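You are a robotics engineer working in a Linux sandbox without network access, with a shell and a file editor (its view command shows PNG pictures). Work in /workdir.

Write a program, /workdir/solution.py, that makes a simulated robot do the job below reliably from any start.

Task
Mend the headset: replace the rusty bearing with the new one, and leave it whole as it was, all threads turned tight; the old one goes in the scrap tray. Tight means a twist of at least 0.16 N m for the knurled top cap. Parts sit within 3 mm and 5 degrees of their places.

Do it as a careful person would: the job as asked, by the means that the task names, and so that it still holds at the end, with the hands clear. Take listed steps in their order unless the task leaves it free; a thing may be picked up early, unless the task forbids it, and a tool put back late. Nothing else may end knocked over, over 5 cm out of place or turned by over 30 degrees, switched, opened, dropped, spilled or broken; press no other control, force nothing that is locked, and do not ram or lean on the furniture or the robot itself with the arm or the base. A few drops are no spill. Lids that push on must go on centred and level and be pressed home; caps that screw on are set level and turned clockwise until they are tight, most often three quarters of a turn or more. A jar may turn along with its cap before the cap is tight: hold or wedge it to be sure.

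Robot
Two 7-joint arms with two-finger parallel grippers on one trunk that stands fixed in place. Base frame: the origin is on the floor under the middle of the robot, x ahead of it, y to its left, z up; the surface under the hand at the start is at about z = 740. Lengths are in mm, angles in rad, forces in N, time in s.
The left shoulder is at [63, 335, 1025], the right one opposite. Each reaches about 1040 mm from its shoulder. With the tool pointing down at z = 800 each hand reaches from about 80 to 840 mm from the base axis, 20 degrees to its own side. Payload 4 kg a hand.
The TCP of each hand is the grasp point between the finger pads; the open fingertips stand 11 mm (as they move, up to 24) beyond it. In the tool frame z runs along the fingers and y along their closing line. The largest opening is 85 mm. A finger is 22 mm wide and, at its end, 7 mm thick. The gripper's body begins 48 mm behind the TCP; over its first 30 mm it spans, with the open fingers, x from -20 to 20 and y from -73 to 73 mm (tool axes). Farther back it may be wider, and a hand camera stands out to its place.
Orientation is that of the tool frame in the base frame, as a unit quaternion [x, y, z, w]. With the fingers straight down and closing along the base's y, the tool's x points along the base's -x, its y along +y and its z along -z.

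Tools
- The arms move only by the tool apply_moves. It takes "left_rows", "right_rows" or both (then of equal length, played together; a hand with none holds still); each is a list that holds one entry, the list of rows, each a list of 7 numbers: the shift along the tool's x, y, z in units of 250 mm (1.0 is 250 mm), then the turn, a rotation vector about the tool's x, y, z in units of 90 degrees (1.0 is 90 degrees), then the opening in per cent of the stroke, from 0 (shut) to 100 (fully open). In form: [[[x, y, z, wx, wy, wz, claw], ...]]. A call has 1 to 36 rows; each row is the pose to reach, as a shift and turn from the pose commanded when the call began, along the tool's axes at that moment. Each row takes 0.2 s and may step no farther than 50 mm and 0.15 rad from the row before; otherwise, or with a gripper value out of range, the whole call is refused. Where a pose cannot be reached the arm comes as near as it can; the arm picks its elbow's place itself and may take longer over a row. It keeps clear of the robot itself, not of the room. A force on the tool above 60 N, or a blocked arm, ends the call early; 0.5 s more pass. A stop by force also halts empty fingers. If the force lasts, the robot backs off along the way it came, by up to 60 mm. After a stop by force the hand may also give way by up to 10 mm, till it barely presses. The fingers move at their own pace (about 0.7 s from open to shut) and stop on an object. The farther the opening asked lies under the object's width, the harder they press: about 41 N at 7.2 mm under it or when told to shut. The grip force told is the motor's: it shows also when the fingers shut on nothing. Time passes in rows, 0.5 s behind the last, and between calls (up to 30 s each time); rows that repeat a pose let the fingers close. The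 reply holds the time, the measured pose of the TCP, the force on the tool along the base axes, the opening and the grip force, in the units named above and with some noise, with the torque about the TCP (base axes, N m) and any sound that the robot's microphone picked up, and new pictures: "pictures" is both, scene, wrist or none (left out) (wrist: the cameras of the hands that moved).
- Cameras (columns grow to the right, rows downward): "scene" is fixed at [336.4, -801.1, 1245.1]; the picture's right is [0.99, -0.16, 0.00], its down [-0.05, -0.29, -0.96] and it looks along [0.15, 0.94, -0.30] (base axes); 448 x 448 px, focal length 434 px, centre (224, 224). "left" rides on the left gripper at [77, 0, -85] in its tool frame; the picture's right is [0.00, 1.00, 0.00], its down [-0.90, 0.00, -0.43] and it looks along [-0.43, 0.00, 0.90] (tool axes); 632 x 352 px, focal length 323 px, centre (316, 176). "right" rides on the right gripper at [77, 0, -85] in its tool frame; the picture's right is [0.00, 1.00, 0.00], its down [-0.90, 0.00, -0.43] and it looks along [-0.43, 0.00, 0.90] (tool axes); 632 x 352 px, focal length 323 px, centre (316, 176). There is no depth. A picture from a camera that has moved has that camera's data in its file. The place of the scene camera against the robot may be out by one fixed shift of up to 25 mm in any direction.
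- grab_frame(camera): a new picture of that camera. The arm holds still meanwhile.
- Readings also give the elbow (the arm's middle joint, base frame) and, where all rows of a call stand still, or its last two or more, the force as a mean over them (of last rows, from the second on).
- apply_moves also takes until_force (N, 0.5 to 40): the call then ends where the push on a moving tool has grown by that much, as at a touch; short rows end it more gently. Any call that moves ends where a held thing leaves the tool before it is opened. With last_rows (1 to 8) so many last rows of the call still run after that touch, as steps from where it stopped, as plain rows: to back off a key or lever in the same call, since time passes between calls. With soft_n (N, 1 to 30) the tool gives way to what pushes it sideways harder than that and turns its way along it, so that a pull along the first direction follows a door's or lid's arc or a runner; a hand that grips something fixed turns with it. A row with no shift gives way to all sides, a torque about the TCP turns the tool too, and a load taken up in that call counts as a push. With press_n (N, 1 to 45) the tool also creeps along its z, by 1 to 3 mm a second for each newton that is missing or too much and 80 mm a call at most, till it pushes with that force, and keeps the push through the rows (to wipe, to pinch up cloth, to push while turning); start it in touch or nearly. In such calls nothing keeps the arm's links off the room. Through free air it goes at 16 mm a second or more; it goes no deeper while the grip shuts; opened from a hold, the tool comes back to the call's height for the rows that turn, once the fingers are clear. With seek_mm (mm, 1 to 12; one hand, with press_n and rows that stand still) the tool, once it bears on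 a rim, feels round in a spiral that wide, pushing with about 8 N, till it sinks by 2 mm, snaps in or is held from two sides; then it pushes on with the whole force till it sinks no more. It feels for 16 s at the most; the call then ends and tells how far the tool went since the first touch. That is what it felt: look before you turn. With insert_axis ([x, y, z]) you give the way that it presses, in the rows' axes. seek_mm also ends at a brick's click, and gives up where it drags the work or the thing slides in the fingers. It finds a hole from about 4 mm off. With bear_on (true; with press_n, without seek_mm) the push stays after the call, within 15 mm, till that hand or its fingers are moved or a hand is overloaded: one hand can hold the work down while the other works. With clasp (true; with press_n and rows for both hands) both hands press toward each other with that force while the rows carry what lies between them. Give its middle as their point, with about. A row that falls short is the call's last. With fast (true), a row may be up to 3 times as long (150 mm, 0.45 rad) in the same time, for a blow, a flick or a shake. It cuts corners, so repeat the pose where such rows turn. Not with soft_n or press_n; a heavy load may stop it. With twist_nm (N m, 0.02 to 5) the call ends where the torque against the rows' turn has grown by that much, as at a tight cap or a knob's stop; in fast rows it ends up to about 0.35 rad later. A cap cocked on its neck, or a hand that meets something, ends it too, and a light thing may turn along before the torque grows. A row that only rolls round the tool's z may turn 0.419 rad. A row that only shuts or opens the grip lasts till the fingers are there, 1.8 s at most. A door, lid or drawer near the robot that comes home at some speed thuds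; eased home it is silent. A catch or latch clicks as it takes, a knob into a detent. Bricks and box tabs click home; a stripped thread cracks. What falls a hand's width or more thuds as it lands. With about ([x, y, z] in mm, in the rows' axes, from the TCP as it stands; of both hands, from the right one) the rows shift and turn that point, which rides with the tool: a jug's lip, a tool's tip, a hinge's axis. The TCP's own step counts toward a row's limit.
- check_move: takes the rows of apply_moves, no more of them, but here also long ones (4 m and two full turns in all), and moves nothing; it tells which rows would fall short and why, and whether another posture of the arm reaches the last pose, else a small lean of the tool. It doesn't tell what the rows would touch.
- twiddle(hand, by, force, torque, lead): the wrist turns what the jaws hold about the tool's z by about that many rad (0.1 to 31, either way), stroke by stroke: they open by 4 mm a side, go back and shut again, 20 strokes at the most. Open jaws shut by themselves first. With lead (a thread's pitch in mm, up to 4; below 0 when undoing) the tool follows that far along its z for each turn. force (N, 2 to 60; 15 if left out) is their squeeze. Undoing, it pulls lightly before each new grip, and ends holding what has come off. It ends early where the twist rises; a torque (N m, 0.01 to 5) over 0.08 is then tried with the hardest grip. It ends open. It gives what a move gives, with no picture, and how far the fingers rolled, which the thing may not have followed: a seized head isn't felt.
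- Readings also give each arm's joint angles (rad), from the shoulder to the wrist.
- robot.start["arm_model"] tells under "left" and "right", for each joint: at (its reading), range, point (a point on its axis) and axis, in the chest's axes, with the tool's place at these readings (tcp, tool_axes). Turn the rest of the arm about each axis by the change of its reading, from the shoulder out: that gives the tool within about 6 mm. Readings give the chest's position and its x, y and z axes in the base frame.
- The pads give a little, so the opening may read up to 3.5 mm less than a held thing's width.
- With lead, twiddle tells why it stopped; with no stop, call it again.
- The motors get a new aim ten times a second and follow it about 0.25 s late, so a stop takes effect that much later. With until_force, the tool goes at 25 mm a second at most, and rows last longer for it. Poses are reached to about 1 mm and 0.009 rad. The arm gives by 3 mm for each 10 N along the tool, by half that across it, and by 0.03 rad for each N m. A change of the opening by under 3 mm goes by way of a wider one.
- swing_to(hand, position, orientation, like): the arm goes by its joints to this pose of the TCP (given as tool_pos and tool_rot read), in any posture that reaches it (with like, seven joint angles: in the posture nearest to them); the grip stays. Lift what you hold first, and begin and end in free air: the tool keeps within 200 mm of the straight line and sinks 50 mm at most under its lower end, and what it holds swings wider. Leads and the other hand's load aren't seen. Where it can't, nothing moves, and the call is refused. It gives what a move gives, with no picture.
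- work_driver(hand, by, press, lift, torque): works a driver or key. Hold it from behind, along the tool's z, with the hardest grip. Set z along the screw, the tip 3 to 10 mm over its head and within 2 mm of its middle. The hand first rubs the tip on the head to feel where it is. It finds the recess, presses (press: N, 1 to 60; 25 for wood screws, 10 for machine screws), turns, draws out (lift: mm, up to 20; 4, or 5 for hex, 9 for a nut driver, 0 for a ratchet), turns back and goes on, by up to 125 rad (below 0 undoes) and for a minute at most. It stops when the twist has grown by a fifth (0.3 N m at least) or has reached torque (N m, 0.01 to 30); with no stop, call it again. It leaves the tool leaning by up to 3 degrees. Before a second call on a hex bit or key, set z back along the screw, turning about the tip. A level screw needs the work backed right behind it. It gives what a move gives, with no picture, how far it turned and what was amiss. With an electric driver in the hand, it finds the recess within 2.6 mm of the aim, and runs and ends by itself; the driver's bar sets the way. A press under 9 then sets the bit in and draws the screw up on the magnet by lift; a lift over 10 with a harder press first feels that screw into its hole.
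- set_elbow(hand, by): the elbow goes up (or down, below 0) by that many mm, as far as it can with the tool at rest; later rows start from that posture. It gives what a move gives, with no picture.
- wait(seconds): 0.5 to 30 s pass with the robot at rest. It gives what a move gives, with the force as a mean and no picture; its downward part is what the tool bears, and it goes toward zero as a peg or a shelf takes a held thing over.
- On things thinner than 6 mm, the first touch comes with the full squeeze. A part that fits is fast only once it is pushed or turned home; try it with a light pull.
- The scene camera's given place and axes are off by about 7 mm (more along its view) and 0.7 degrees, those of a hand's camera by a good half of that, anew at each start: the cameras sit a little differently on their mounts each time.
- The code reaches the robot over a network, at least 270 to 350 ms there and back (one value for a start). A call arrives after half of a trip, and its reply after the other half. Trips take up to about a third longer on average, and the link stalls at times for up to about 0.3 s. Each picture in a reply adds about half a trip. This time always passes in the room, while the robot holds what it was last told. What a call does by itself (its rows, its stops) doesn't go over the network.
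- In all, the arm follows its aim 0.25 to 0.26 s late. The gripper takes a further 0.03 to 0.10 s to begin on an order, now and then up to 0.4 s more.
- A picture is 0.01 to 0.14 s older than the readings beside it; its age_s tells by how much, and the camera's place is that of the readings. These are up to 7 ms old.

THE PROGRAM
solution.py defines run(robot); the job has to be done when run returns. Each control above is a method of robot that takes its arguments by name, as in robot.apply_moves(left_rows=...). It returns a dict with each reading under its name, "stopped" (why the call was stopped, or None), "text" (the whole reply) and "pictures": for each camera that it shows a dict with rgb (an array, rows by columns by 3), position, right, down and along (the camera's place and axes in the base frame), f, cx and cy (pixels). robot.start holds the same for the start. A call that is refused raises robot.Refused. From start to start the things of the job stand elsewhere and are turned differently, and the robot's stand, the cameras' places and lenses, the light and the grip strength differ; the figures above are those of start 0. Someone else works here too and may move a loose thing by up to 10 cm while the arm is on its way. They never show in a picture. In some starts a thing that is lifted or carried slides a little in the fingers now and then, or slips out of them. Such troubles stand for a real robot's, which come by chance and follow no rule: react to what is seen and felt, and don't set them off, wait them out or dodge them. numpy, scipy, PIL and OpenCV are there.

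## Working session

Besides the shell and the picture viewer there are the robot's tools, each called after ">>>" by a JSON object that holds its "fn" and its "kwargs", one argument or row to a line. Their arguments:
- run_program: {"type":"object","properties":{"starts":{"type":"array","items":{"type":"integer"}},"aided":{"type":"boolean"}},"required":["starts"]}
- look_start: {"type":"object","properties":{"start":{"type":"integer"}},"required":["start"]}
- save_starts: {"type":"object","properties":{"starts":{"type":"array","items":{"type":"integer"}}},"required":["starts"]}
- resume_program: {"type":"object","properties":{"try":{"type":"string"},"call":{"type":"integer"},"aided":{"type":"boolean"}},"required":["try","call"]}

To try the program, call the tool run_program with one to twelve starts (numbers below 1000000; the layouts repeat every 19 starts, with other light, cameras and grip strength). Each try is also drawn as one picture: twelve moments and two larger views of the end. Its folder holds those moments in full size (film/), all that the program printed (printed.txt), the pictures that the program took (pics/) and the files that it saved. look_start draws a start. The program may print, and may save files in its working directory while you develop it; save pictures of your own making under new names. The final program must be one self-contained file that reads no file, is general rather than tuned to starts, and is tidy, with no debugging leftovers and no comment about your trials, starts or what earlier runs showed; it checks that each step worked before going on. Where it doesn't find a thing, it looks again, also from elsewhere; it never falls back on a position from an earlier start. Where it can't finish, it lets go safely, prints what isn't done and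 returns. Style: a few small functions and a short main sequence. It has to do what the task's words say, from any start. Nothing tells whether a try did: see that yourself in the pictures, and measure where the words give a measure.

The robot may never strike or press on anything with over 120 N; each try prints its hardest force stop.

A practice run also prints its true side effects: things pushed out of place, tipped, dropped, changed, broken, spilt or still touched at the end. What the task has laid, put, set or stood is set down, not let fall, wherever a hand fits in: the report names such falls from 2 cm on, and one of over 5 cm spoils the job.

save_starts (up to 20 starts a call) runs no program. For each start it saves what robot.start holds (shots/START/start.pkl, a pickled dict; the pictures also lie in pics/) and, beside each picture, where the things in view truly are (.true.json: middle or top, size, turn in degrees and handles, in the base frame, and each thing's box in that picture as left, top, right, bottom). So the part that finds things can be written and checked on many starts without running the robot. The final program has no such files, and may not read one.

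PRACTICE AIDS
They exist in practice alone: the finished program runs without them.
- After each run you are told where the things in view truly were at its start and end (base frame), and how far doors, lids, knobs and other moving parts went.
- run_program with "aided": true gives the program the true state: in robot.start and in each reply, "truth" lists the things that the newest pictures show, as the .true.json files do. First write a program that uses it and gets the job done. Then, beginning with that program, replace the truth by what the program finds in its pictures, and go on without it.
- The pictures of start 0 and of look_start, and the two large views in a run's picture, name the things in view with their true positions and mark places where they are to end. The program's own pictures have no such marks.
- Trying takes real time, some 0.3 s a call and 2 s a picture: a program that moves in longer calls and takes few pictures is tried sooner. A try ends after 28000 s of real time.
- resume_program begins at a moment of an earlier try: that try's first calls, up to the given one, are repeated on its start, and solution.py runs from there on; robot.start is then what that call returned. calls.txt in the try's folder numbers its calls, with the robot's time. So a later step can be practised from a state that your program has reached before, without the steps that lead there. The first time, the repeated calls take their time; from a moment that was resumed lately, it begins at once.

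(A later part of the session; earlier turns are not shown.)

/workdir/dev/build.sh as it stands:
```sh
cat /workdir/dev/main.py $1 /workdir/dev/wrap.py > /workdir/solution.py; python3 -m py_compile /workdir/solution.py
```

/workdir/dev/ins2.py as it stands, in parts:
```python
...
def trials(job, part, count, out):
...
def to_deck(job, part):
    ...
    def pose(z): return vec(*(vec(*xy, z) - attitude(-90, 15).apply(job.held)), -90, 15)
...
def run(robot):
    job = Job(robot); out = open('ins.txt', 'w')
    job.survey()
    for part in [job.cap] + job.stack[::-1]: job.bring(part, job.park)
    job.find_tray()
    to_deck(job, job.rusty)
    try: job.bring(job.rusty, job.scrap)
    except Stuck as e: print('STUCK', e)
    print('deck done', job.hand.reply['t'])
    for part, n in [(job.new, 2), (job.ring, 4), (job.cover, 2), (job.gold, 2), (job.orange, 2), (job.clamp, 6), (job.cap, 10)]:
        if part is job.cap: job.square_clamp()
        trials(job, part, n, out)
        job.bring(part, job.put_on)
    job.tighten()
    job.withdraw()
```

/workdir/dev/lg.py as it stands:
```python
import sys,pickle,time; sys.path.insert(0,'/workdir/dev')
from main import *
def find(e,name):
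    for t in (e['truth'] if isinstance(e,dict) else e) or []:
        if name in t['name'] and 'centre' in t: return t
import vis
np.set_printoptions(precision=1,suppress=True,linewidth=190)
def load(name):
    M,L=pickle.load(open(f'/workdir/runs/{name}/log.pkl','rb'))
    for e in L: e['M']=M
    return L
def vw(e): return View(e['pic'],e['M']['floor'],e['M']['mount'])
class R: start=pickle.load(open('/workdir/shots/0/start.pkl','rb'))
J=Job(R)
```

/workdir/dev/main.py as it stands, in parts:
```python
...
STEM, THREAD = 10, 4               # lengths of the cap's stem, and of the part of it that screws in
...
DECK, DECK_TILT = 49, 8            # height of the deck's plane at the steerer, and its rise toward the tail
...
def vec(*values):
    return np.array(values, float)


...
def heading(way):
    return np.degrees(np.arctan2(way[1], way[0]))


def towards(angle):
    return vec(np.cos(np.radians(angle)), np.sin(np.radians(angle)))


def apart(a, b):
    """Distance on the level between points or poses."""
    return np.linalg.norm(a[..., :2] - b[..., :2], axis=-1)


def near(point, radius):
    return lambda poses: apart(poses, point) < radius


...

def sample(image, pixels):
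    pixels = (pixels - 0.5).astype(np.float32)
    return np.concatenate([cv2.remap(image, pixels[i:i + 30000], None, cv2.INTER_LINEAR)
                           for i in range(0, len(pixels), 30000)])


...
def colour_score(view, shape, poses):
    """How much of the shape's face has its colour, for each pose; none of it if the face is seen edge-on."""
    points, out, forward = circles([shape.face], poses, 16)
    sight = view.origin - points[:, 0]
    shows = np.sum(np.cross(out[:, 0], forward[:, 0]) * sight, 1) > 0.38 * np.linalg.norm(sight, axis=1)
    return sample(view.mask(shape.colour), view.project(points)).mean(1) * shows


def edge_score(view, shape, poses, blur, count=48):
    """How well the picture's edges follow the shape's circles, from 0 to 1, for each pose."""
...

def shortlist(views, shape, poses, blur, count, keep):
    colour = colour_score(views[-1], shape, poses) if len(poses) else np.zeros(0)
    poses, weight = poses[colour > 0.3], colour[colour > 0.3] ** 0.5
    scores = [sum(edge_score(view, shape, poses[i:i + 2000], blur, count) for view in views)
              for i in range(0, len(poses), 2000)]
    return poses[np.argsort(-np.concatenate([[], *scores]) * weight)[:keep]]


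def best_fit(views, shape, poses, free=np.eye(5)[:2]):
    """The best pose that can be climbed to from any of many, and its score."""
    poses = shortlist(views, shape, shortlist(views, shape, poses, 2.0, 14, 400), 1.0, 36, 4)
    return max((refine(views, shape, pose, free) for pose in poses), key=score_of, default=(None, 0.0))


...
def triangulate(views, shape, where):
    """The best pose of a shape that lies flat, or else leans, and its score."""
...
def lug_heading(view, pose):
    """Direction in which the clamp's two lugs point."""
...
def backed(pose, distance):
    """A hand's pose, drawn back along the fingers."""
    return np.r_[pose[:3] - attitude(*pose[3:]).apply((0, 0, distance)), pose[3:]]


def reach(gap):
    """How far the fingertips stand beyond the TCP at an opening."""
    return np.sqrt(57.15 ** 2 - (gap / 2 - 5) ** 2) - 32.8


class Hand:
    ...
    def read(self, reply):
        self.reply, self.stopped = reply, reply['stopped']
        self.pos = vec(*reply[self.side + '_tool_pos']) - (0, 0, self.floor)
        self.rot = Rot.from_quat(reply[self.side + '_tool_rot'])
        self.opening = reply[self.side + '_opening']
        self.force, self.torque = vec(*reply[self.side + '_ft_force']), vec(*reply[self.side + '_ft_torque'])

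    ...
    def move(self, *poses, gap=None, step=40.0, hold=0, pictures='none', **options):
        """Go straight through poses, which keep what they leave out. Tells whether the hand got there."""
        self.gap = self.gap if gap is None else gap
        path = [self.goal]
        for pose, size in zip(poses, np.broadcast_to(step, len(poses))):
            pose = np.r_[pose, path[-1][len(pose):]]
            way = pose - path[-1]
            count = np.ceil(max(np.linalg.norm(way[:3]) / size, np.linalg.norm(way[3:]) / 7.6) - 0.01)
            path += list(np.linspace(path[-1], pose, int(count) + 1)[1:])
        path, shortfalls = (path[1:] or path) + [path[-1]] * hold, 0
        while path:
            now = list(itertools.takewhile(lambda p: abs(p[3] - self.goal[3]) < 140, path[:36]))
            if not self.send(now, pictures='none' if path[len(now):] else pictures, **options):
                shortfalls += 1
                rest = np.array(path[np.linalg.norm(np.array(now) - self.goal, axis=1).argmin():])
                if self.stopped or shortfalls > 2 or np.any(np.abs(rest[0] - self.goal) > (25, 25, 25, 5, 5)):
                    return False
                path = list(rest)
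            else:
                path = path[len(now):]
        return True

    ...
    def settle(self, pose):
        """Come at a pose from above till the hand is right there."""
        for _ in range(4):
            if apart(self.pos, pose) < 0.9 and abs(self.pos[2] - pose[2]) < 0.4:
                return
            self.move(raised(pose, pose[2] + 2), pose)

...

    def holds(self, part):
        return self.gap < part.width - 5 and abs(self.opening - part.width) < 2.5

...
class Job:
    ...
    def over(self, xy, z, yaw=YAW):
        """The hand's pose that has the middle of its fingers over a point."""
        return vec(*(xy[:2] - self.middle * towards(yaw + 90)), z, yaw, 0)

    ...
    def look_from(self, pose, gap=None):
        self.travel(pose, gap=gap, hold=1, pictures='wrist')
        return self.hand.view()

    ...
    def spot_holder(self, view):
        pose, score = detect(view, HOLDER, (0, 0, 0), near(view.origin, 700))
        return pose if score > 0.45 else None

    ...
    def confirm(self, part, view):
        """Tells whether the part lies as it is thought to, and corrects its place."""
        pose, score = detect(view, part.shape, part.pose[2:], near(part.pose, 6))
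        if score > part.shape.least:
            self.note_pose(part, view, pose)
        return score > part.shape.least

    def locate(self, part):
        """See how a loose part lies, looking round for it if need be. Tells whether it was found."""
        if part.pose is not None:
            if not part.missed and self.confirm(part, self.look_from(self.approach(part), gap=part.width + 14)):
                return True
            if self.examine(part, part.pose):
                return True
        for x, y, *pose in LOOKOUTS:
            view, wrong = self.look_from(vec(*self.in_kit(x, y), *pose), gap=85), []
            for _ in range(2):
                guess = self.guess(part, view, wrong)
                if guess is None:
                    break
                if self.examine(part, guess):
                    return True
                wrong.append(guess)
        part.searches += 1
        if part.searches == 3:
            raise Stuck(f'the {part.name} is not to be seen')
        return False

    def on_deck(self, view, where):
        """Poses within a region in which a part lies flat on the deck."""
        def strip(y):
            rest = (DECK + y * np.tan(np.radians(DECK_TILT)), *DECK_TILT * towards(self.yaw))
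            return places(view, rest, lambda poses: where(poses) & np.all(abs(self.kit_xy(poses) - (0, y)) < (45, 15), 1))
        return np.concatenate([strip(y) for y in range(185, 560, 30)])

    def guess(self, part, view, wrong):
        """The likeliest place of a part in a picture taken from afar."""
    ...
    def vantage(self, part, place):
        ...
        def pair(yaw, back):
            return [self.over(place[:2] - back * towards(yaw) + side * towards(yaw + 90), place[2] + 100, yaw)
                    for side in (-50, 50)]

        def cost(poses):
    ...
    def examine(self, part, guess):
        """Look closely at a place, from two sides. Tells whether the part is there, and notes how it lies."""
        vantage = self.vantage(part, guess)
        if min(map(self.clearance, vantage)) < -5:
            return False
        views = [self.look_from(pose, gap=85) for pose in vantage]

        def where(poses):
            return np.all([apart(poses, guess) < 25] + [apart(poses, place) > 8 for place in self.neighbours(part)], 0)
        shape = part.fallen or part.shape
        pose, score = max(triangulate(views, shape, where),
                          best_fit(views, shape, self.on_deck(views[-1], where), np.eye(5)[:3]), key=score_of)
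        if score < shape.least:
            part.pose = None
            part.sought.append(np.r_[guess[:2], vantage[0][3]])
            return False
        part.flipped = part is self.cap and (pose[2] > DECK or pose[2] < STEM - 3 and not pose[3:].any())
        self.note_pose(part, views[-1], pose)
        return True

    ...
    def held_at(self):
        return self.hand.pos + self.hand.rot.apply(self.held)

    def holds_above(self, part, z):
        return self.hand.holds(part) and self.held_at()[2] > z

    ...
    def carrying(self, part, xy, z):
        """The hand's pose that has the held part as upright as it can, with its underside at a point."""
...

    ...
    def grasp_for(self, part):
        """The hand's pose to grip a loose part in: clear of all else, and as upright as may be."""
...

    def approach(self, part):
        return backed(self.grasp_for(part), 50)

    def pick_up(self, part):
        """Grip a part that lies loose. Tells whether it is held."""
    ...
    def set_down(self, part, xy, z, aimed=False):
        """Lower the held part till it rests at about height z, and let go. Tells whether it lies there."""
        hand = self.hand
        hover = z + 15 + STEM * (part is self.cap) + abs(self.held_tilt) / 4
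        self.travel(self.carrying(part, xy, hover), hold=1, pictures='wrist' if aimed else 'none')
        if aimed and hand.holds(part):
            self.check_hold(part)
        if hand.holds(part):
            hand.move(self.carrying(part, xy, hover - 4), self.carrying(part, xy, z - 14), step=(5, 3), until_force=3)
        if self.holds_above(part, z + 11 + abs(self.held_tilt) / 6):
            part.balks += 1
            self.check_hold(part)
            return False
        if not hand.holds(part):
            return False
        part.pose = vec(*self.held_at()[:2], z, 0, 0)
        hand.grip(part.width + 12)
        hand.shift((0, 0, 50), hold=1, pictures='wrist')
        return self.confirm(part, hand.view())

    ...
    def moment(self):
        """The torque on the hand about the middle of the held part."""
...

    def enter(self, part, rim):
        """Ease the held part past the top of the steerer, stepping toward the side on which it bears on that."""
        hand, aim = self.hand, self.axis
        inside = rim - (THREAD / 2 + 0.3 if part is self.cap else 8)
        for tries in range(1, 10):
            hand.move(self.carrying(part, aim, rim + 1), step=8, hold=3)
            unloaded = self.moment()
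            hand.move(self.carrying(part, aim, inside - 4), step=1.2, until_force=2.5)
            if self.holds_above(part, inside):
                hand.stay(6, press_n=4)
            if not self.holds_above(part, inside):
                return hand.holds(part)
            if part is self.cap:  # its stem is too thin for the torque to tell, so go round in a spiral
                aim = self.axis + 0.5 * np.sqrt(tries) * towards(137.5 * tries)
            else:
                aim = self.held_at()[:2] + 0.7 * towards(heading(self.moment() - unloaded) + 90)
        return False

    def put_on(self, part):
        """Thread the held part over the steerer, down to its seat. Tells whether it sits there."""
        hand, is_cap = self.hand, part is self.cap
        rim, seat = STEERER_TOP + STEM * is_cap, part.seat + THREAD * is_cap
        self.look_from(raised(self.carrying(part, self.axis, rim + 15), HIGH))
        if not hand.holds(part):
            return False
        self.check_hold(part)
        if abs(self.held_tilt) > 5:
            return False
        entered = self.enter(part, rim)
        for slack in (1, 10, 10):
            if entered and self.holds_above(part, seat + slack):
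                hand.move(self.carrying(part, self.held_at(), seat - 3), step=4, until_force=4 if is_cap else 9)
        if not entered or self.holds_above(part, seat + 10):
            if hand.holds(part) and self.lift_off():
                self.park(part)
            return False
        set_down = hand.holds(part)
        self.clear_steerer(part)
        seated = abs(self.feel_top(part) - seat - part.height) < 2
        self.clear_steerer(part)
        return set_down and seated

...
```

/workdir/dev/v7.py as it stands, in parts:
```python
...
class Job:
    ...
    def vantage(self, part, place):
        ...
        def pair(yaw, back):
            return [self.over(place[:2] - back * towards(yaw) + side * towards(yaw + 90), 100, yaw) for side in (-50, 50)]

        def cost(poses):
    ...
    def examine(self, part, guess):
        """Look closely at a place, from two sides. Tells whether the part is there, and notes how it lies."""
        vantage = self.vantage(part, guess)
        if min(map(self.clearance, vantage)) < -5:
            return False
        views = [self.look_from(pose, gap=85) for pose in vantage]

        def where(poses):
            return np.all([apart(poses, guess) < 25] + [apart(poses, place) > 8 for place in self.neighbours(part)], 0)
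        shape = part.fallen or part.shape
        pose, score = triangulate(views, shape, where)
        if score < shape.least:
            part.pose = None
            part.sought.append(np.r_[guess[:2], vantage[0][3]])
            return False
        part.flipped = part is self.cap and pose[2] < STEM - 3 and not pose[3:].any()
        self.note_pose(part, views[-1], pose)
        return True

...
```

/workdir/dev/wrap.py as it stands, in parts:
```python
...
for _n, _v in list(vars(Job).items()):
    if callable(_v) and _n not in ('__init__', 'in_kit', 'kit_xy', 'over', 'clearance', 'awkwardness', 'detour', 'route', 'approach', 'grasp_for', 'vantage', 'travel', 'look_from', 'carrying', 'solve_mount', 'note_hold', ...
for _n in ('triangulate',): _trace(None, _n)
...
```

```bash
cd /workdir; sed -i "s/'spot_holder', 'spot_cap'): _trace/'spot_holder', 'spot_cap', 'on_deck', 'moment'): _trace/" dev/wrap.py; for f in runs/038_*/trace.txt; do grep -v "on_deck\|moment" $f > /tmp/t && mv /tmp/t $f; done; free -m; cat /sys/fs/cgroup/memory.max /sys/fs/cgroup/memory.events /sys/fs/cgroup/memory.peak 2>/dev/null; dmesg 2>/dev/null | tail -3
cat > dev/a.py <<'E'
from lg import *
import resource
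L=load('038_start101'); M=L[0]['M']; J.axis=M['axis']
print(resource.getrusage(0).ru_maxrss/1024)
t=time.time(); J.guess(J.gold,vw(L[31]),[]); print(resource.getrusage(0).ru_maxrss/1024,time.time()-t)
ims=[L[i]['pic']['rgb'][100:352,150:482] for i in (43,44,47,48,49,50,51,52)]
im=np.vstack([np.hstack(ims[i:i+4]) for i in (0,4)]).astype(np.uint8)
cv2.imwrite('/workdir/view/a.png',im[...,::-1])
E
python3 dev/a.py; awk '/ t79[0-9]\./{f=1} f{print NR": "$0} / t90[0-9]\./{exit}' runs/038_start101/trace.txt | cut -c1-200 | head -70
```

```text
               total        used        free      shared  buff/cache   available
Mem:            3987         305        3741          13         130        3682
Swap:              0           0           0
189.1328125
1458.42578125 3.783499240875244
459:   #243 t790.2   until_f=9 [499.9, -39.0, 241.7] [-20.0, -0.2] F 1.4  op 39.3 j1 0.195 row 3 : TOUCH  
460:   #244 t791.7   until_f=9 [499.9, -39.1, 241.7] [-20.0, -0.2] F 0.5  op 39.3 j1 0.195 row 3 : TOUCH  
461:   #245 t795.7   until_f=20 [500.5, -39.8, 320.8] [-20.0, -0.2] F 0.3  op 39.3 j1 0.229   
462:   > park(new bearing)
463:    > set_down(new bearing,[385.0, 80.9],0)
464:     #246 t800.1    [384.3, 83.2, 22.6] [-20.1, 0.0] F 22.4  op 39.3 j1 0.576   
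465:     #247 t801.4    [384.3, 83.3, 22.5] [-20.1, 0.0] F 40.9  op 39.3 j1 0.576   
466:     #248 t802.6    [384.4, 83.3, 22.5] [-20.1, 0.0] F 56.3 Tz -0.33 op 39.3 j1 0.574   
467:     #249 t803.8   until_f=3 [385.1, 83.8, 22.7] [-20.1, 0.0] F 5.2  op 39.3 j1 0.576 row 2 : the force on the tool passed its limit at 67 N (the readings are from after the st  
468:      #250 t805.0    [385.1, 83.8, 22.7] [-20.1, 0.0] F 5.4  op 39.3 j1 0.576   PIC58
469:       held [-0.3, -0.4, -2.3] tilt 0.00
470:    < set_down = False
471:   < park = False
472:  < put_on = False
473:  > put_on(new bearing)
474:   #251 t811.5    [498.4, -39.3, 317.7] [-20.1, 0.0] F 1.3  op 39.3 j1 0.223   PIC59
475:     held [-0.5, 0.2, -2.3] tilt 0.00
476:   > enter(new bearing,276)
477:    #252 t816.2    [500.8, -38.9, 276.2] [-20.1, 0.0] F 1.5  op 39.3 j1 0.204   
478:    #253 t818.1   until_f=2.5 [500.1, -38.4, 272.1] [-19.6, 0.0] F 1.0  op 39.3 j1 0.202 row 6 : TOUCH  
479:    #254 t820.1   press_n=4 [500.8, -39.0, 263.4] [-19.6, 0.0] F 3.2  op 39.3 j1 0.199   
480:   < enter = True
481:   #255 t822.5   until_f=9 [500.3, -39.1, 241.8] [-20.1, 0.0] F 1.7  op 39.3 j1 0.195 row 8 : TOUCH  
482:   #256 t824.0   until_f=9 [500.1, -39.4, 241.8] [-20.1, 0.0] F 1.6  op 39.3 j1 0.194 row 3 : TOUCH  
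483:   #257 t825.4   until_f=9 [500.4, -39.2, 241.8] [-20.0, 0.0] F 2.2  op 39.3 j1 0.195 row 3 : TOUCH  
484:   #258 t829.5   until_f=20 [501.6, -39.5, 319.1] [-20.0, 0.0] F 1.0  op 39.3 j1 0.227   
485:   > park(new bearing)
486:    > set_down(new bearing,[299.9, -89.0],0)
487:     #259 t833.6    [297.9, -89.2, 22.6] [-20.0, -0.1] F 25.2 Tz -0.09 op 39.3 j1 0.421   
488:     #260 t834.8    [298.0, -89.0, 22.4] [-20.0, -0.2] F 53.7 Tz -0.11 op 40.1 j1 0.421   
489:     #261 t836.0    [298.0, -88.7, 22.7] [-20.0, 0.0] F 4.8  op 39.6 j1 0.417 row 2 : the force on the tool passed its limit at 79 N (the readings are from after the st  
490:     #262 t837.1   until_f=3 [297.9, -88.8, 22.7] [-20.1, -0.1] F 3.4  op 39.6 j1 0.419 row 2 : TOUCH  
491:      #263 t838.4    [297.9, -88.8, 22.7] [-20.1, -0.1] F 3.1  op 39.6 j1 0.419   PIC60
492:       held [-0.3, 0.1, -2.3] tilt 0.00
493:    < set_down = False
494:   < park = False
495:  < put_on = False
496:  > put_on(new bearing)
497:   #264 t844.7    [501.0, -37.1, 318.5] [-20.1, -0.0] F 1.0  op 38.4 j1 0.232   PIC61
498:     held [-6.7, -0.5, -9.7] tilt 0.00
499:   > enter(new bearing,276)
500:    #265 t849.6    [496.1, -37.1, 274.6] [-19.7, 0.1] F 11.7  op 40.6 j1 0.199   
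501:    #266 t851.4    [495.1, -36.9, 268.2] [-20.4, -0.5] F 14.1  op 42.8 j1 0.202   
502:    #267 t852.9   until_f=2.5 [494.8, -36.7, 268.1] [-20.2, -0.2] F 1.0  op 43.2 j1 0.199 row 3 : TOUCH  
503:   < enter = False
504:  < put_on = False
505:  > feel_top(new bearing)
506:   #268 t854.4    [499.6, -39.9, 322.1] [-20.2, 0.1] F 0.9  op 42.7 j1 0.225   PIC62
507:   #269 t856.1    [499.9, -38.3, 321.9] [-20.2, 0.1] F 1.4  op 47.9 j1 0.23   
508:   #270 t857.6    [499.9, -38.3, 321.9] [-19.7, 0.1] F 0.4  op 32.3 j1 0.229   
509:   #271 t861.7   until_f=5 [500.6, -38.8, 268.0] [-20.0, -0.1] F 1.4  op 32.3 j1 0.201 row 16 : TOUCH  
510:   #272 t862.7    [499.5, -38.9, 271.8] [-20.0, -0.1] F 1.3  op 32.3 j1 0.201   
511:   #273 t864.1   until_f=5 [500.0, -39.2, 268.1] [-20.0, -0.1] F 0.6  op 32.3 j1 0.199 row 3 : TOUCH  
512:  < feel_top = 244.98
513:  > take_off(new bearing,244.98)
514:   > straddle(new bearing,240.38)
515:    #274 t865.5    [499.9, -40.1, 270.5] [-20.0, -0.1] F 1.7  op 54.3 j1 0.199   
516:    #275 t866.5    [499.9, -39.0, 269.9] [-20.0, 0.2] F 1.0  op 54.3 j1 0.204   
517:    #276 t867.8   until_f=8 [500.4, -38.6, 268.1] [-20.0, 0.0] F 7.8  op 54.3 j1 0.202   
518:    #277 t869.1    [500.5, -39.1, 268.0] [-20.0, 0.0] F 10.3  op 54.3 j1 0.199   
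519:    #278 t870.4    [500.6, -38.2, 267.9] [-20.0, -0.1] F 12.6  op 54.3 j1 0.199   
520:    #279 t871.6    [500.3, -37.8, 267.8] [-20.0, -0.2] F 16.6  op 54.3 j1 0.197   
521:    #280 t872.8    [500.6, -37.9, 267.7] [-20.0, -0.2] F 19.9  op 54.3 j1 0.202   
522:   #281 t874.3    [500.8, -37.9, 267.7] [-19.6, -0.5] F 20.9  op 32.5 j1 0.204   
523:   #282 t875.8    [500.3, -37.9, 267.6] [-20.1, -0.3] F 23.7  op 54.3 j1 0.201   
524:   #283 t877.2    [498.4, -39.7, 307.4] [-20.0, 0.3] F 0.7  op 54.3 j1 0.229   
525:   #284 t878.5    [500.1, -40.0, 319.4] [-20.1, 0.2] F 0.3  op 54.3 j1 0.232   
526:  < take_off = False
527:  > feel_top(new bearing)
528:   #285 t879.8    [500.5, -38.7, 322.2] [-19.8, 0.1] F 0.8  op 32.7 j1 0.227   PIC63
```

View /workdir/view/a.png

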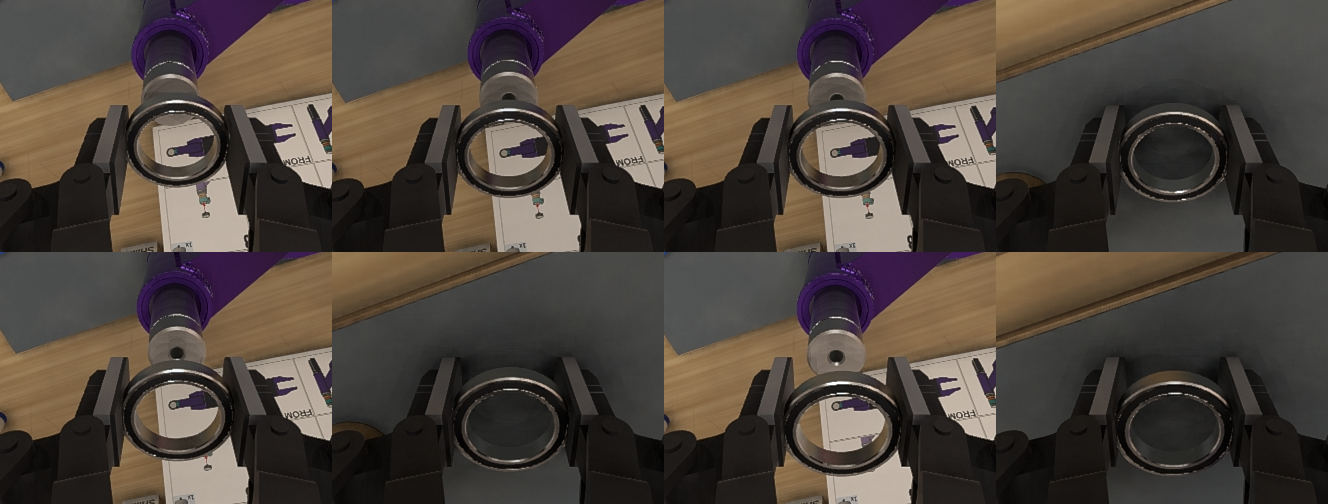

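```bash
cd /workdir; cat > dev/an38.py <<'E'
import json,glob,collections,numpy as np,sys
R=[]
for f in sorted(glob.glob(f'runs/{sys.argv[1]}_start*/ins.txt')):
    for l in open(f): r=json.loads(l); r['run']=f[5:17]; R.append(r)
for part in dict.fromkeys(r['part'] for r in R):
    S=[r for r in R if r['part']==part]
    print(part[:8],'n',len(S),'entered',sum(r['entered'] for r in S),'calls',sorted(collections.Counter(r['calls'] for r in S).items()),'lost',sum(not r['holds'] for r in S),'tilt>5',sum(abs(r['tilt'])>5 for r in S))
for r in R:
    if not r['holds'] or not r['entered'] or abs(r['tilt'])>5 or np.linalg.norm(r['slide'])>2.5 or r['calls']>11 or (r['part']!='top cap' and r['deep'][2]>263):
        print(r['run'][4:],r['part'][:5],'n',r['n'],r['err'],'calls',r['calls'],'ent',r['entered'],'at',r['at'],'deep',r['deep'][2],'op',r['op'],'tilt',r['tilt'],'slide',r['slide'])
E
python3 dev/an38.py 038; echo; awk '/ t45[0-9]\./{f=1} f{print} / t53[0-9]\./{exit}' runs/038_start105/trace.txt | cut -c1-170 | head -60
```

```text
new bear n 18 entered 18 calls [(2, 6), (3, 8), (5, 2), (6, 1), (8, 1)] lost 0 tilt>5 0
compress n 36 entered 36 calls [(2, 7), (3, 11), (5, 6), (6, 4), (8, 4), (9, 2), (15, 1), (20, 1)] lost 0 tilt>5 3
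dust cov n 18 entered 18 calls [(2, 4), (3, 3), (5, 6), (6, 2), (9, 1), (14, 1), (15, 1)] lost 0 tilt>5 0
gold spa n 18 entered 18 calls [(2, 1), (3, 5), (5, 3), (6, 5), (8, 4)] lost 0 tilt>5 2
orange s n 18 entered 18 calls [(2, 3), (3, 6), (5, 4), (6, 4), (15, 1)] lost 0 tilt>5 0
clamp n 54 entered 54 calls [(2, 10), (3, 17), (5, 12), (6, 5), (8, 3), (9, 2), (11, 1), (12, 3), (14, 1)] lost 0 tilt>5 0
top cap n 90 entered 89 calls [(2, 49), (3, 28), (5, 2), (6, 1), (9, 1), (11, 1), (12, 2), (14, 4), (21, 1), (27, 1)] lost 0 tilt>5 0
start101 new b n 160 [-0.3, -0.7] calls 2 ent True at [-0.1, -0.8, 263.8] deep 257.9 op 39.7 tilt 0.0 slide [-0.3, -0.2, -5.2]
start101 compr n 369 [-0.8, -0.2] calls 15 ent True at [0.4, -0.6, 261.7] deep 258.8 op 34.6 tilt 0.0 slide [0.1, 0.1, 0.0]
start101 dust  n 418 [-0.7, 0.4] calls 14 ent True at [0.0, 0.1, 263.7] deep 257.5 op 45.6 tilt 0.0 slide [-0.2, 0.2, 0.0]
start101 dust  n 436 [-0.6, 1.2] calls 15 ent True at [0.5, -0.1, 267.0] deep 259.0 op 45.6 tilt 0.0 slide [0.3, 0.0, 0.0]
start101 clamp n 584 [0.4, 0.7] calls 12 ent True at [0.4, -0.5, 264.6] deep 259.3 op 37.5 tilt 0.0 slide [0.2, -0.0, -0.0]
start101 top c n 643 [-0.1, -1.3] calls 12 ent True at [-0.3, 0.1, 282.3] deep 282.3 op 35.9 tilt 0.0 slide [0.0, -0.4, 0.0]
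start102 compr n 204 [-0.3, -0.8] calls 8 ent True at [0.7, -0.8, 267.5] deep 259.8 op 35.5 tilt -7.4 slide [-0.4, 0.6, -0.2]
start104 compr n 210 [1.3, 0.3] calls 8 ent True at [-0.1, -0.1, 263.6] deep 258.0 op 35.7 tilt 0.0 slide [-2.3, 0.1, 2.8]
start104 orang n 329 [0.0, 1.3] calls 15 ent True at [0.7, -0.7, 264.7] deep 258.0 op 35.5 tilt 0.0 slide [0.0, 0.1, 0.0]
start104 clamp n 383 [0.8, 0.2] calls 12 ent True at [0.4, -1.0, 266.7] deep 259.3 op 37.6 tilt 0.0 slide [0.3, 0.2, -0.0]
start105 clamp n 346 [-0.4, 1.3] calls 14 ent True at [0.0, -0.2, 264.2] deep 259.4 op 37.7 tilt 0.0 slide [-0.1, -0.2, 0.0]
start105 top c n 424 [1.1, -0.7] calls 27 ent False at [3.1, -0.9, 286.6] deep 286.6 op 35.7 tilt 0.0 slide [-0.1, -0.1, 0.0]
start105 top c n 459 [0.4, -1.2] calls 12 ent True at [-0.2, 0.2, 282.4] deep 282.4 op 35.7 tilt 0.0 slide [-0.1, 0.1, 0.0]
start107 gold  n 273 [-0.5, 0.6] calls 8 ent True at [0.4, -0.4, 264.5] deep 257.3 op 35.6 tilt -5.6 slide [-0.6, 0.4, 0.5]
start107 gold  n 298 [-0.5, 1.2] calls 6 ent True at [0.4, 0.3, 267.4] deep 257.6 op 35.1 tilt -5.7 slide [-1.5, 0.1, 0.7]
start113 compr n 232 [1.2, -0.5] calls 5 ent True at [0.1, 0.2, 265.3] deep 258.6 op 35.4 tilt 0.0 slide [-3.0, 0.2, 3.6]
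start113 gold  n 324 [-0.5, 1.2] calls 8 ent True at [1.1, -0.0, 265.4] deep 257.7 op 35.6 tilt 0.0 slide [1.7, 0.4, -2.3]
start113 top c n 482 [0.9, 0.9] calls 14 ent True at [-0.2, 0.3, 282.0] deep 282.0 op 35.4 tilt 0.0 slide [-0.2, -0.1, 0.0]
start117 gold  n 498 [1.1, 0.7] calls 8 ent True at [-0.1, -0.4, 264.7] deep 256.8 op 35.3 tilt 0.0 slide [-1.5, 0.3, 2.5]
start117 clamp n 569 [-0.5, 0.6] calls 12 ent True at [-1.8, -0.8, 262.0] deep 260.4 op 37.7 tilt 0.0 slide [0.5, 0.0, -0.0]
start117 top c n 651 [0.8, 0.1] calls 14 ent True at [-0.5, 0.1, 282.6] deep 282.6 op 35.7 tilt 0.0 slide [0.1, -0.1, -0.0]
start117 top c n 678 [1.3, 0.2] calls 14 ent True at [0.4, -0.0, 282.3] deep 282.3 op 35.7 tilt 0.0 slide [0.1, -0.2, -0.0]
start117 top c n 700 [-0.1, 1.3] calls 21 ent True at [0.2, -0.2, 282.2] deep 282.2 op 35.7 tilt 0.0 slide [-0.2, 0.4, -0.0]
start119 compr n 220 [-0.8, 0.3] calls 6 ent True at [-0.1, -0.3, 263.0] deep 257.4 op 35.5 tilt -8.5 slide [-0.8, 0.0, 0.8]
start119 top c n 493 [1.1, 0.7] calls 14 ent True at [-0.5, 0.3, 282.4] deep 282.4 op 35.0 tilt 0.0 slide [-0.1, -0.1, 0.0]
start128 compr n 196 [0.5, 0.6] calls 3 ent True at [0.6, -0.3, 261.4] deep 258.2 op 35.3 tilt -9.0 slide [-1.0, -0.2, 1.6]
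start128 compr n 229 [-1.0, 0.8] calls 20 ent True at [0.2, -0.8, 264.0] deep 257.9 op 34.6 tilt 0.0 slide [-0.1, 0.2, 0.0]

   #112 t451.4    [351.8, 9.5, 239.5] [-19.8, -0.3] F 0.1  op 85.3 j1 0.387   PIC31
   < guess = [487.6, 225.5, 79.2, 8.0, -0.0]
   > examine(rusty bearing,[487.6, 225.5, 79.2, 8.0, -0.0])
   < examine = False
     pose None flipped False TRUE None
   < guess = [552.9, 281.4, 0.0, 0.0, 0.0]
   > examine(rusty bearing,[552.9, 281.4, 0.0, 0.0, 0.0])
   < examine = False
     pose None flipped False TRUE None
   #113 t455.5    [311.2, 190.3, 208.0] [-19.8, -0.3] F 0.5  op 85.3 j1 0.836   PIC32
   < guess = [488.5, 225.9, 79.2, 8.0, -0.0]
   > examine(rusty bearing,[488.5, 225.9, 79.2, 8.0, -0.0])
   < examine = False
     pose None flipped False TRUE None
   < guess = [578.7, 223.0, 0.0, 0.0, 0.0]
   > examine(rusty bearing,[578.7, 223.0, 0.0, 0.0, 0.0])
   < examine = False
     pose None flipped False TRUE None
   #114 t461.2    [330.9, -159.3, 211.0] [-19.8, -0.3] F 0.2  op 85.3 j1 -0.099   PIC33
   #115 t468.3    [352.4, 99.7, 90.3] [-19.9, -25.0] F 0.8  op 85.3 j1 1.012   PIC34
   #116 t475.7    [352.7, 291.3, 88.3] [-19.8, -24.9] F 0.8  op 85.3 j1 1.223   PIC35
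   #117 t486.7    [356.9, 11.0, 200.4] [-156.7, 0.1] F 0.8  op 85.3 j1 0.78   
   #118 t492.4    [511.7, -119.1, 198.9] [-269.8, 0.0] F 0.9  op 85.3 j1 0.677   PIC36
   #119 t501.5    [351.0, 291.0, 149.7] [-290.1, 0.1] F 1.0  op 85.3 j1 1.216   PIC37
   < guess = [488.3, 225.6, 79.2, 8.0, -0.0]
   > examine(rusty bearing,[488.3, 225.6, 79.2, 8.0, -0.0])
   < examine = False
     pose None flipped False TRUE None
   #120 t513.8    [389.1, -38.7, 319.2] [-155.1, -10.3] F 1.0  op 85.3 j1 0.717   
   #121 t518.5    [421.8, -89.0, 320.7] [-19.8, -20.2] F 1.1  op 85.3 j1 0.496   PIC38
   #122 t525.6    [381.1, -138.8, 250.2] [-120.1, 0.1] F 0.7  op 85.3 j1 0.471   PIC39
   #123 t534.3    [351.9, 141.2, 320.3] [-20.0, -20.1] F 0.6  op 85.3 j1 1.012   PIC40
```

```bash
cd /workdir; awk '/ t46[5-9]\./{f=1} f{print} / t55[0-9]\./{exit}' runs/038_start117/trace.txt | cut -c1-190 | head -50
```

```text
   #120 t467.6    [500.0, -89.0, 240.6] [-20.0, 0.1] F 0.5  op 85.3 j1 0.204   PIC32
   < guess = [661.7, 130.2, 79.2, 8.0, 0.0]
   > examine(rusty bearing,[661.7, 130.2, 79.2, 8.0, 0.0])
    #121 t471.0    [569.1, 110.5, 178.3] [-20.0, 0.0] F 1.0  op 85.3 j1 0.613   PIC33
    #122 t473.2    [580.0, 143.1, 179.3] [-20.0, -0.1] F 0.5  op 85.3 j1 0.73   PIC34
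    #123 t474.9    [581.0, 142.6, 178.6] [-20.0, -0.1] F 0.7  op 85.3 j1 0.731   PIC35
    #124 t476.5    [582.1, 142.8, 179.1] [-20.0, -0.1] F 0.9  op 85.3 j1 0.731   PIC36
    < triangulate((view,view),brown,where) = ([686.4, 125.4, 10.0, 0.0, 0.0],0.08)
   < examine = True
     pose [662.3, 131.0, 78.7, 8.0, 0.0] flipped False TRUE None
  < locate = True
  #125 t483.2    [583.8, 140.6, 177.9] [-23.7, 0.3] F 0.9  op 54.4 j1 0.724   
  #126 t484.3    [584.4, 140.7, 176.6] [-25.7, 0.6] F 0.8  op 54.4 j1 0.721   
  #127 t489.5    [586.0, 139.2, 177.0] [-26.2, 0.6] F 0.8  op 54.4 j1 0.719   
  #128 t490.9   until_f=8 [587.1, 137.5, 172.8] [-30.1, 1.3] F 1.0  op 54.4 j1 0.71   
  #129 t492.2   until_f=8 [588.0, 137.1, 174.2] [-30.1, 1.3] F 0.9  op 54.4 j1 0.71   
  #130 t493.4   until_f=8 [586.9, 137.7, 173.1] [-30.1, 1.1] F 0.9  op 54.4 j1 0.71   
  #131 t495.1    [586.6, 136.8, 172.1] [-30.1, 1.1] F 1.1  op 54.4 j1 0.705   
  #132 t496.3    [586.5, 136.7, 173.1] [-30.1, 1.1] F 0.5  op 54.4 j1 0.703   
  #133 t497.3    [585.2, 135.5, 181.2] [-30.1, 0.6] F 1.1  op 54.4 j1 0.71   
  #134 t498.6    [585.1, 135.3, 183.5] [-30.1, 0.6] F 0.4  op 54.4 j1 0.714   
 < pick_up = False
 > pick_up(rusty bearing)
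  > locate(rusty bearing)
   > examine(rusty bearing,[662.3, 131.0, 78.7, 8.0, 0.0])
    #135 t500.3    [571.6, 112.7, 178.8] [-20.0, 0.2] F 0.7  op 85.0 j1 0.613   PIC37
    #136 t502.4    [580.2, 143.4, 178.5] [-20.0, -0.1] F 0.9  op 85.0 j1 0.73   PIC38
    #137 t503.9    [581.1, 143.0, 179.0] [-20.0, -0.1] F 0.5  op 85.0 j1 0.73   PIC39
    #138 t505.6    [581.3, 143.3, 179.0] [-20.0, -0.2] F 0.5  op 85.0 j1 0.733   PIC40
    < triangulate((view,view),brown,where) = ([687.2, 132.8, 14.0, 0.0, 0.0],0.08)
   < examine = True
     pose [662.7, 130.9, 78.2, 8.0, 0.0] flipped False TRUE None
  < locate = True
  #139 t513.0    [583.4, 141.3, 176.7] [-23.5, 0.5] F 0.1  op 54.3 j1 0.724   
  #140 t514.2    [584.5, 140.7, 176.8] [-25.4, 0.5] F 1.3  op 54.3 j1 0.723   
  #141 t515.6    [587.2, 137.8, 174.3] [-29.4, 1.2] F 0.6  op 54.3 j1 0.712   
  #142 t517.0   until_f=8 [588.1, 136.8, 169.2] [-33.4, 1.9] F 0.6  op 54.3 j1 0.702   
  #143 t518.2   until_f=8 [589.0, 135.9, 170.5] [-33.4, 1.9] F 0.3  op 54.3 j1 0.703   
  #144 t519.5   until_f=8 [589.4, 134.7, 170.7] [-33.4, 1.9] F 0.5  op 54.3 j1 0.7   
  #145 t521.1    [588.7, 134.2, 170.4] [-33.4, 1.5] F 0.9  op 54.3 j1 0.703   
  #146 t522.3    [588.6, 134.3, 172.5] [-33.4, 1.5] F 0.5  op 54.3 j1 0.703   
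  #147 t523.3    [588.4, 132.4, 178.9] [-33.4, 1.5] F 0.8  op 54.3 j1 0.703   
  #148 t524.4    [587.1, 132.8, 182.2] [-33.4, 1.5] F 1.0  op 54.3 j1 0.705   
 < pick_up = False
 > pick_up(rusty bearing)
  > locate(rusty bearing)
   > examine(rusty bearing,[662.7, 130.9, 78.2, 8.0, 0.0])
    #149 t526.2    [571.6, 111.8, 177.8] [-19.8, 0.0] F 0.4  op 84.9 j1 0.611   PIC41
    #150 t528.2    [580.9, 142.7, 178.7] [-20.1, 0.2] F 1.1  op 84.9 j1 0.728   PIC42
    #151 t529.9    [582.1, 143.4, 177.1] [-19.9, -0.2] F 0.3  op 84.9 j1 0.733   PIC43
```

```bash
cd /workdir; cp dev/main.py dev/v8a.py; cat > dev/ed.py <<'E'
s=open('dev/main.py').read()
def rep(a,b):
    global s
    assert s.count(a)==1,(s.count(a),a)
    s=s.replace(a,b)
# memory
rep("""def sample(image, pixels):
    pixels = (pixels - 0.5).astype(np.float32)
    return np.concatenate([cv2.remap(image, pixels[i:i + 30000], None, cv2.INTER_LINEAR)
                           for i in range(0, len(pixels), 30000)])
""","""def sample(image, pixels):
    return cv2.remap(image, (pixels - 0.5).astype(np.float32), None, cv2.INTER_LINEAR)
""")
rep("""def shortlist(views, shape, poses, blur, count, keep):
    colour = colour_score(views[-1], shape, poses) if len(poses) else np.zeros(0)
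    poses, weight = poses[colour > 0.3], colour[colour > 0.3] ** 0.5
    scores = [sum(edge_score(view, shape, poses[i:i + 2000], blur, count) for view in views)
              for i in range(0, len(poses), 2000)]
    return poses[np.argsort(-np.concatenate([[], *scores]) * weight)[:keep]]
""","""def in_batches(score, poses):
    \"\"\"Score many poses with little memory.\"\"\"
    return np.concatenate([[], *(score(poses[i:i + 1000]) for i in range(0, len(poses), 1000))])


def shortlist(views, shape, poses, blur, count, keep):
    colour = in_batches(lambda some: colour_score(views[-1], shape, some), poses)
    poses, weight = poses[colour > 0.3], colour[colour > 0.3] ** 0.5
    edges = in_batches(lambda some: sum(edge_score(view, shape, some, blur, count) for view in views), poses)
    return poses[np.argsort(-edges * weight)[:keep]]
""")
# force guards
rep("""                if self.stopped or shortfalls > 2 or np.any(np.abs(rest[0] - self.goal) > (25, 25, 25, 5, 5)):
                    return False
""","""                astray = np.any(np.abs(rest[0] - self.goal) > (25, 25, 25, 5, 5))
                if self.stopped or self.pushes() or astray or shortfalls > 2:
                    return False
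""")
rep("""            if apart(self.pos, pose) < 0.9 and abs(self.pos[2] - pose[2]) < 0.4:
""","""            if self.pushes() or (apart(self.pos, pose) < 0.9 and abs(self.pos[2] - pose[2]) < 0.4):
""")
rep("""    def holds(self, part):
""","""    def pushes(self):
        return np.linalg.norm(self.force) > 6

    def holds(self, part):
""")
# deck
rep("""            return [self.over(place[:2] - back * towards(yaw) + side * towards(yaw + 90), place[2] + 100, yaw)
                    for side in (-50, 50)]
""","""            return [self.over(place[:2] - back * towards(yaw) + side * towards(yaw + 90), 100, yaw) for side in (-50, 50)]
""")
rep("""        pose, score = max(triangulate(views, shape, where),
                          best_fit(views, shape, self.on_deck(views[-1], where), np.eye(5)[:3]), key=score_of)
""","""        pose, score = triangulate(views, shape, where)
""")
rep("""        part.flipped = part is self.cap and (pose[2] > DECK or pose[2] < STEM - 3 and not pose[3:].any())
""","""        part.flipped = part is self.cap and pose[2] < STEM - 3 and not pose[3:].any()
""")
rep("""        vantage = self.vantage(part, guess)
""","""        if guess[2] > DECK:
            part.pose, part.flipped = guess, part is self.cap
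            part.pose = part.pose if self.close_look(part) else None
            return part.pose is not None
        vantage = self.vantage(part, guess)
""")
rep("""\"\"\"Look closely at a place, from two sides. Tells""","""\"\"\"Look closely at a place, on the bench from two sides. Tells""")
rep("""            if not part.missed and self.confirm(part, self.look_from(self.approach(part), gap=part.width + 14)):
                return True
            if self.examine(part, part.pose):
                return True
""","""            if (not part.missed and self.close_look(part)) or self.examine(part, part.pose):
                return True
""")
rep("""    def locate(self, part):
""","""    def close_look(self, part):
        return self.confirm(part, self.look_from(backed(self.grasp_for(part), 50), gap=part.width + 14))

    def locate(self, part):
""")
rep("""    def approach(self, part):
        return backed(self.grasp_for(part), 50)

""","")
# fingertips below the part
rep("""    def holds_above(self, part, z):
""","""    def overhang(self, part):
        \"\"\"How far the fingertips stand out beyond the held part.\"\"\"
        return reach(part.width) - self.held[2]

    def holds_above(self, part, z):
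""")
rep("""        hover = z + 15 + STEM * (part is self.cap) + abs(self.held_tilt) / 4
""","""        hover = z + 15 + max(STEM * (part is self.cap), self.overhang(part)) + abs(self.held_tilt) / 4
""")
rep("""        if self.holds_above(part, z + 11 + abs(self.held_tilt) / 6):
""","""        if self.holds_above(part, z + max(11, self.overhang(part) + 4) + abs(self.held_tilt) / 6):
""")
rep("""        entered = self.enter(part, rim)
        for slack in (1, 10, 10):
            if entered and self.holds_above(part, seat + slack):
                hand.move(self.carrying(part, self.held_at(), seat - 3), step=4, until_force=4 if is_cap else 9)
        if not entered or self.holds_above(part, seat + 10):
""","""        entered, deep = self.enter(part, rim), seat + max(10, self.overhang(part) + 6)
        for enough in (seat + 1, deep, deep):
            if entered and self.holds_above(part, enough):
                hand.move(self.carrying(part, self.held_at(), seat - 3), step=4, until_force=4 if is_cap else 9)
        if not entered or self.holds_above(part, deep):
""")
rep("""        for tries in range(1, 10):
            hand.move(self.carrying(part, aim, rim + 1), step=8, hold=3)
            unloaded = self.moment()
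""","""        hand.move(self.carrying(part, aim, rim + 3), step=5, hold=3, until_force=4)
        unloaded = self.moment()
        for tries in range(1, 10):
""")
rep("""towards(heading(self.moment() - unloaded) + 90)
""","""towards(heading(self.moment() - unloaded) + 90)
            hand.move(self.carrying(part, aim, rim + 3), hold=1)
""")
open('dev/main.py','w').write(s)
E
python3 dev/ed.py; sed -i "s/'on_deck', 'moment'): _trace/'on_deck', 'moment', 'overhang', 'close_look'): _trace/" dev/wrap.py
cat > dev/a.py <<'E'
from lg import *
import resource
L=load('038_start101'); M=L[0]['M']; J.axis=M['axis']
print(resource.getrusage(0).ru_maxrss/1024)
for p in (J.gold,J.cover,J.cap,J.new):
    t=time.time(); print(J.guess(p,vw(L[35]),[]),resource.getrusage(0).ru_maxrss/1024,time.time()-t)
t=time.time(); print(triangulate([vw(L[32]),vw(L[33])],J.new.shape,near(vec(420,200),25)),resource.getrusage(0).ru_maxrss/1024,time.time()-t)
t=time.time(); print(J.spot_holder(vw(L[0])),resource.getrusage(0).ru_maxrss/1024,time.time()-t)
print(lug_heading(vw(L[35]),vec(350,-244,0,0,0)))
E
python3 dev/a.py; grep -n "sample(" dev/main.py
```

```text
189.29296875
None 250.421875 1.9949533939361572
[574.7 215.1   0.    0.    0. ] 261.35546875 3.8343095779418945
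[ 401.  -175.9    0.     0.     0. ] 261.35546875 0.44907259941101074
[ 402.  -176.9   -0.     0.     0. ] 261.35546875 1.28379487991333
(array([454.8, 198.9, -12. ,   0. ,   0. ]), np.float64(0.06404062278115434)) 261.35546875 11.695521116256714
[ 395.  -169.3    0.     0.     0. ] 261.35546875 0.3659980297088623
92.05577981383445
188:def sample(image, pixels):
206:    return sample(view.mask(shape.colour), view.project(points)).mean(1) * shows
215:    gx, gy = (sample(slope, pixels) for slope in view.slope(blur, shape.tint))
295:    teal = sample(view.mask('teal'), view.project(points)).reshape(-1, len(angles)).mean(0)
```

```bash
cd /workdir; python3 - <<'E'
s=open('dev/ins2.py').read()
s=s.replace("[(job.new, 2), (job.ring, 4), (job.cover, 2), (job.gold, 2), (job.orange, 2), (job.clamp, 6), (job.cap, 10)]","[(job.new, 2), (job.ring, 2), (job.cover, 1), (job.gold, 1), (job.orange, 0), (job.clamp, 1), (job.cap, 2)]")
s=s.replace("        trials(job, part, n, out)\n","        if part is job.orange and job.axis[0] < 620: to_deck(job, part)\n        trials(job, part, n, out)\n")
open('dev/ins2.py','w').write(s)
E
sh dev/build.sh dev/ins2.py
```

```text
(no output)
```

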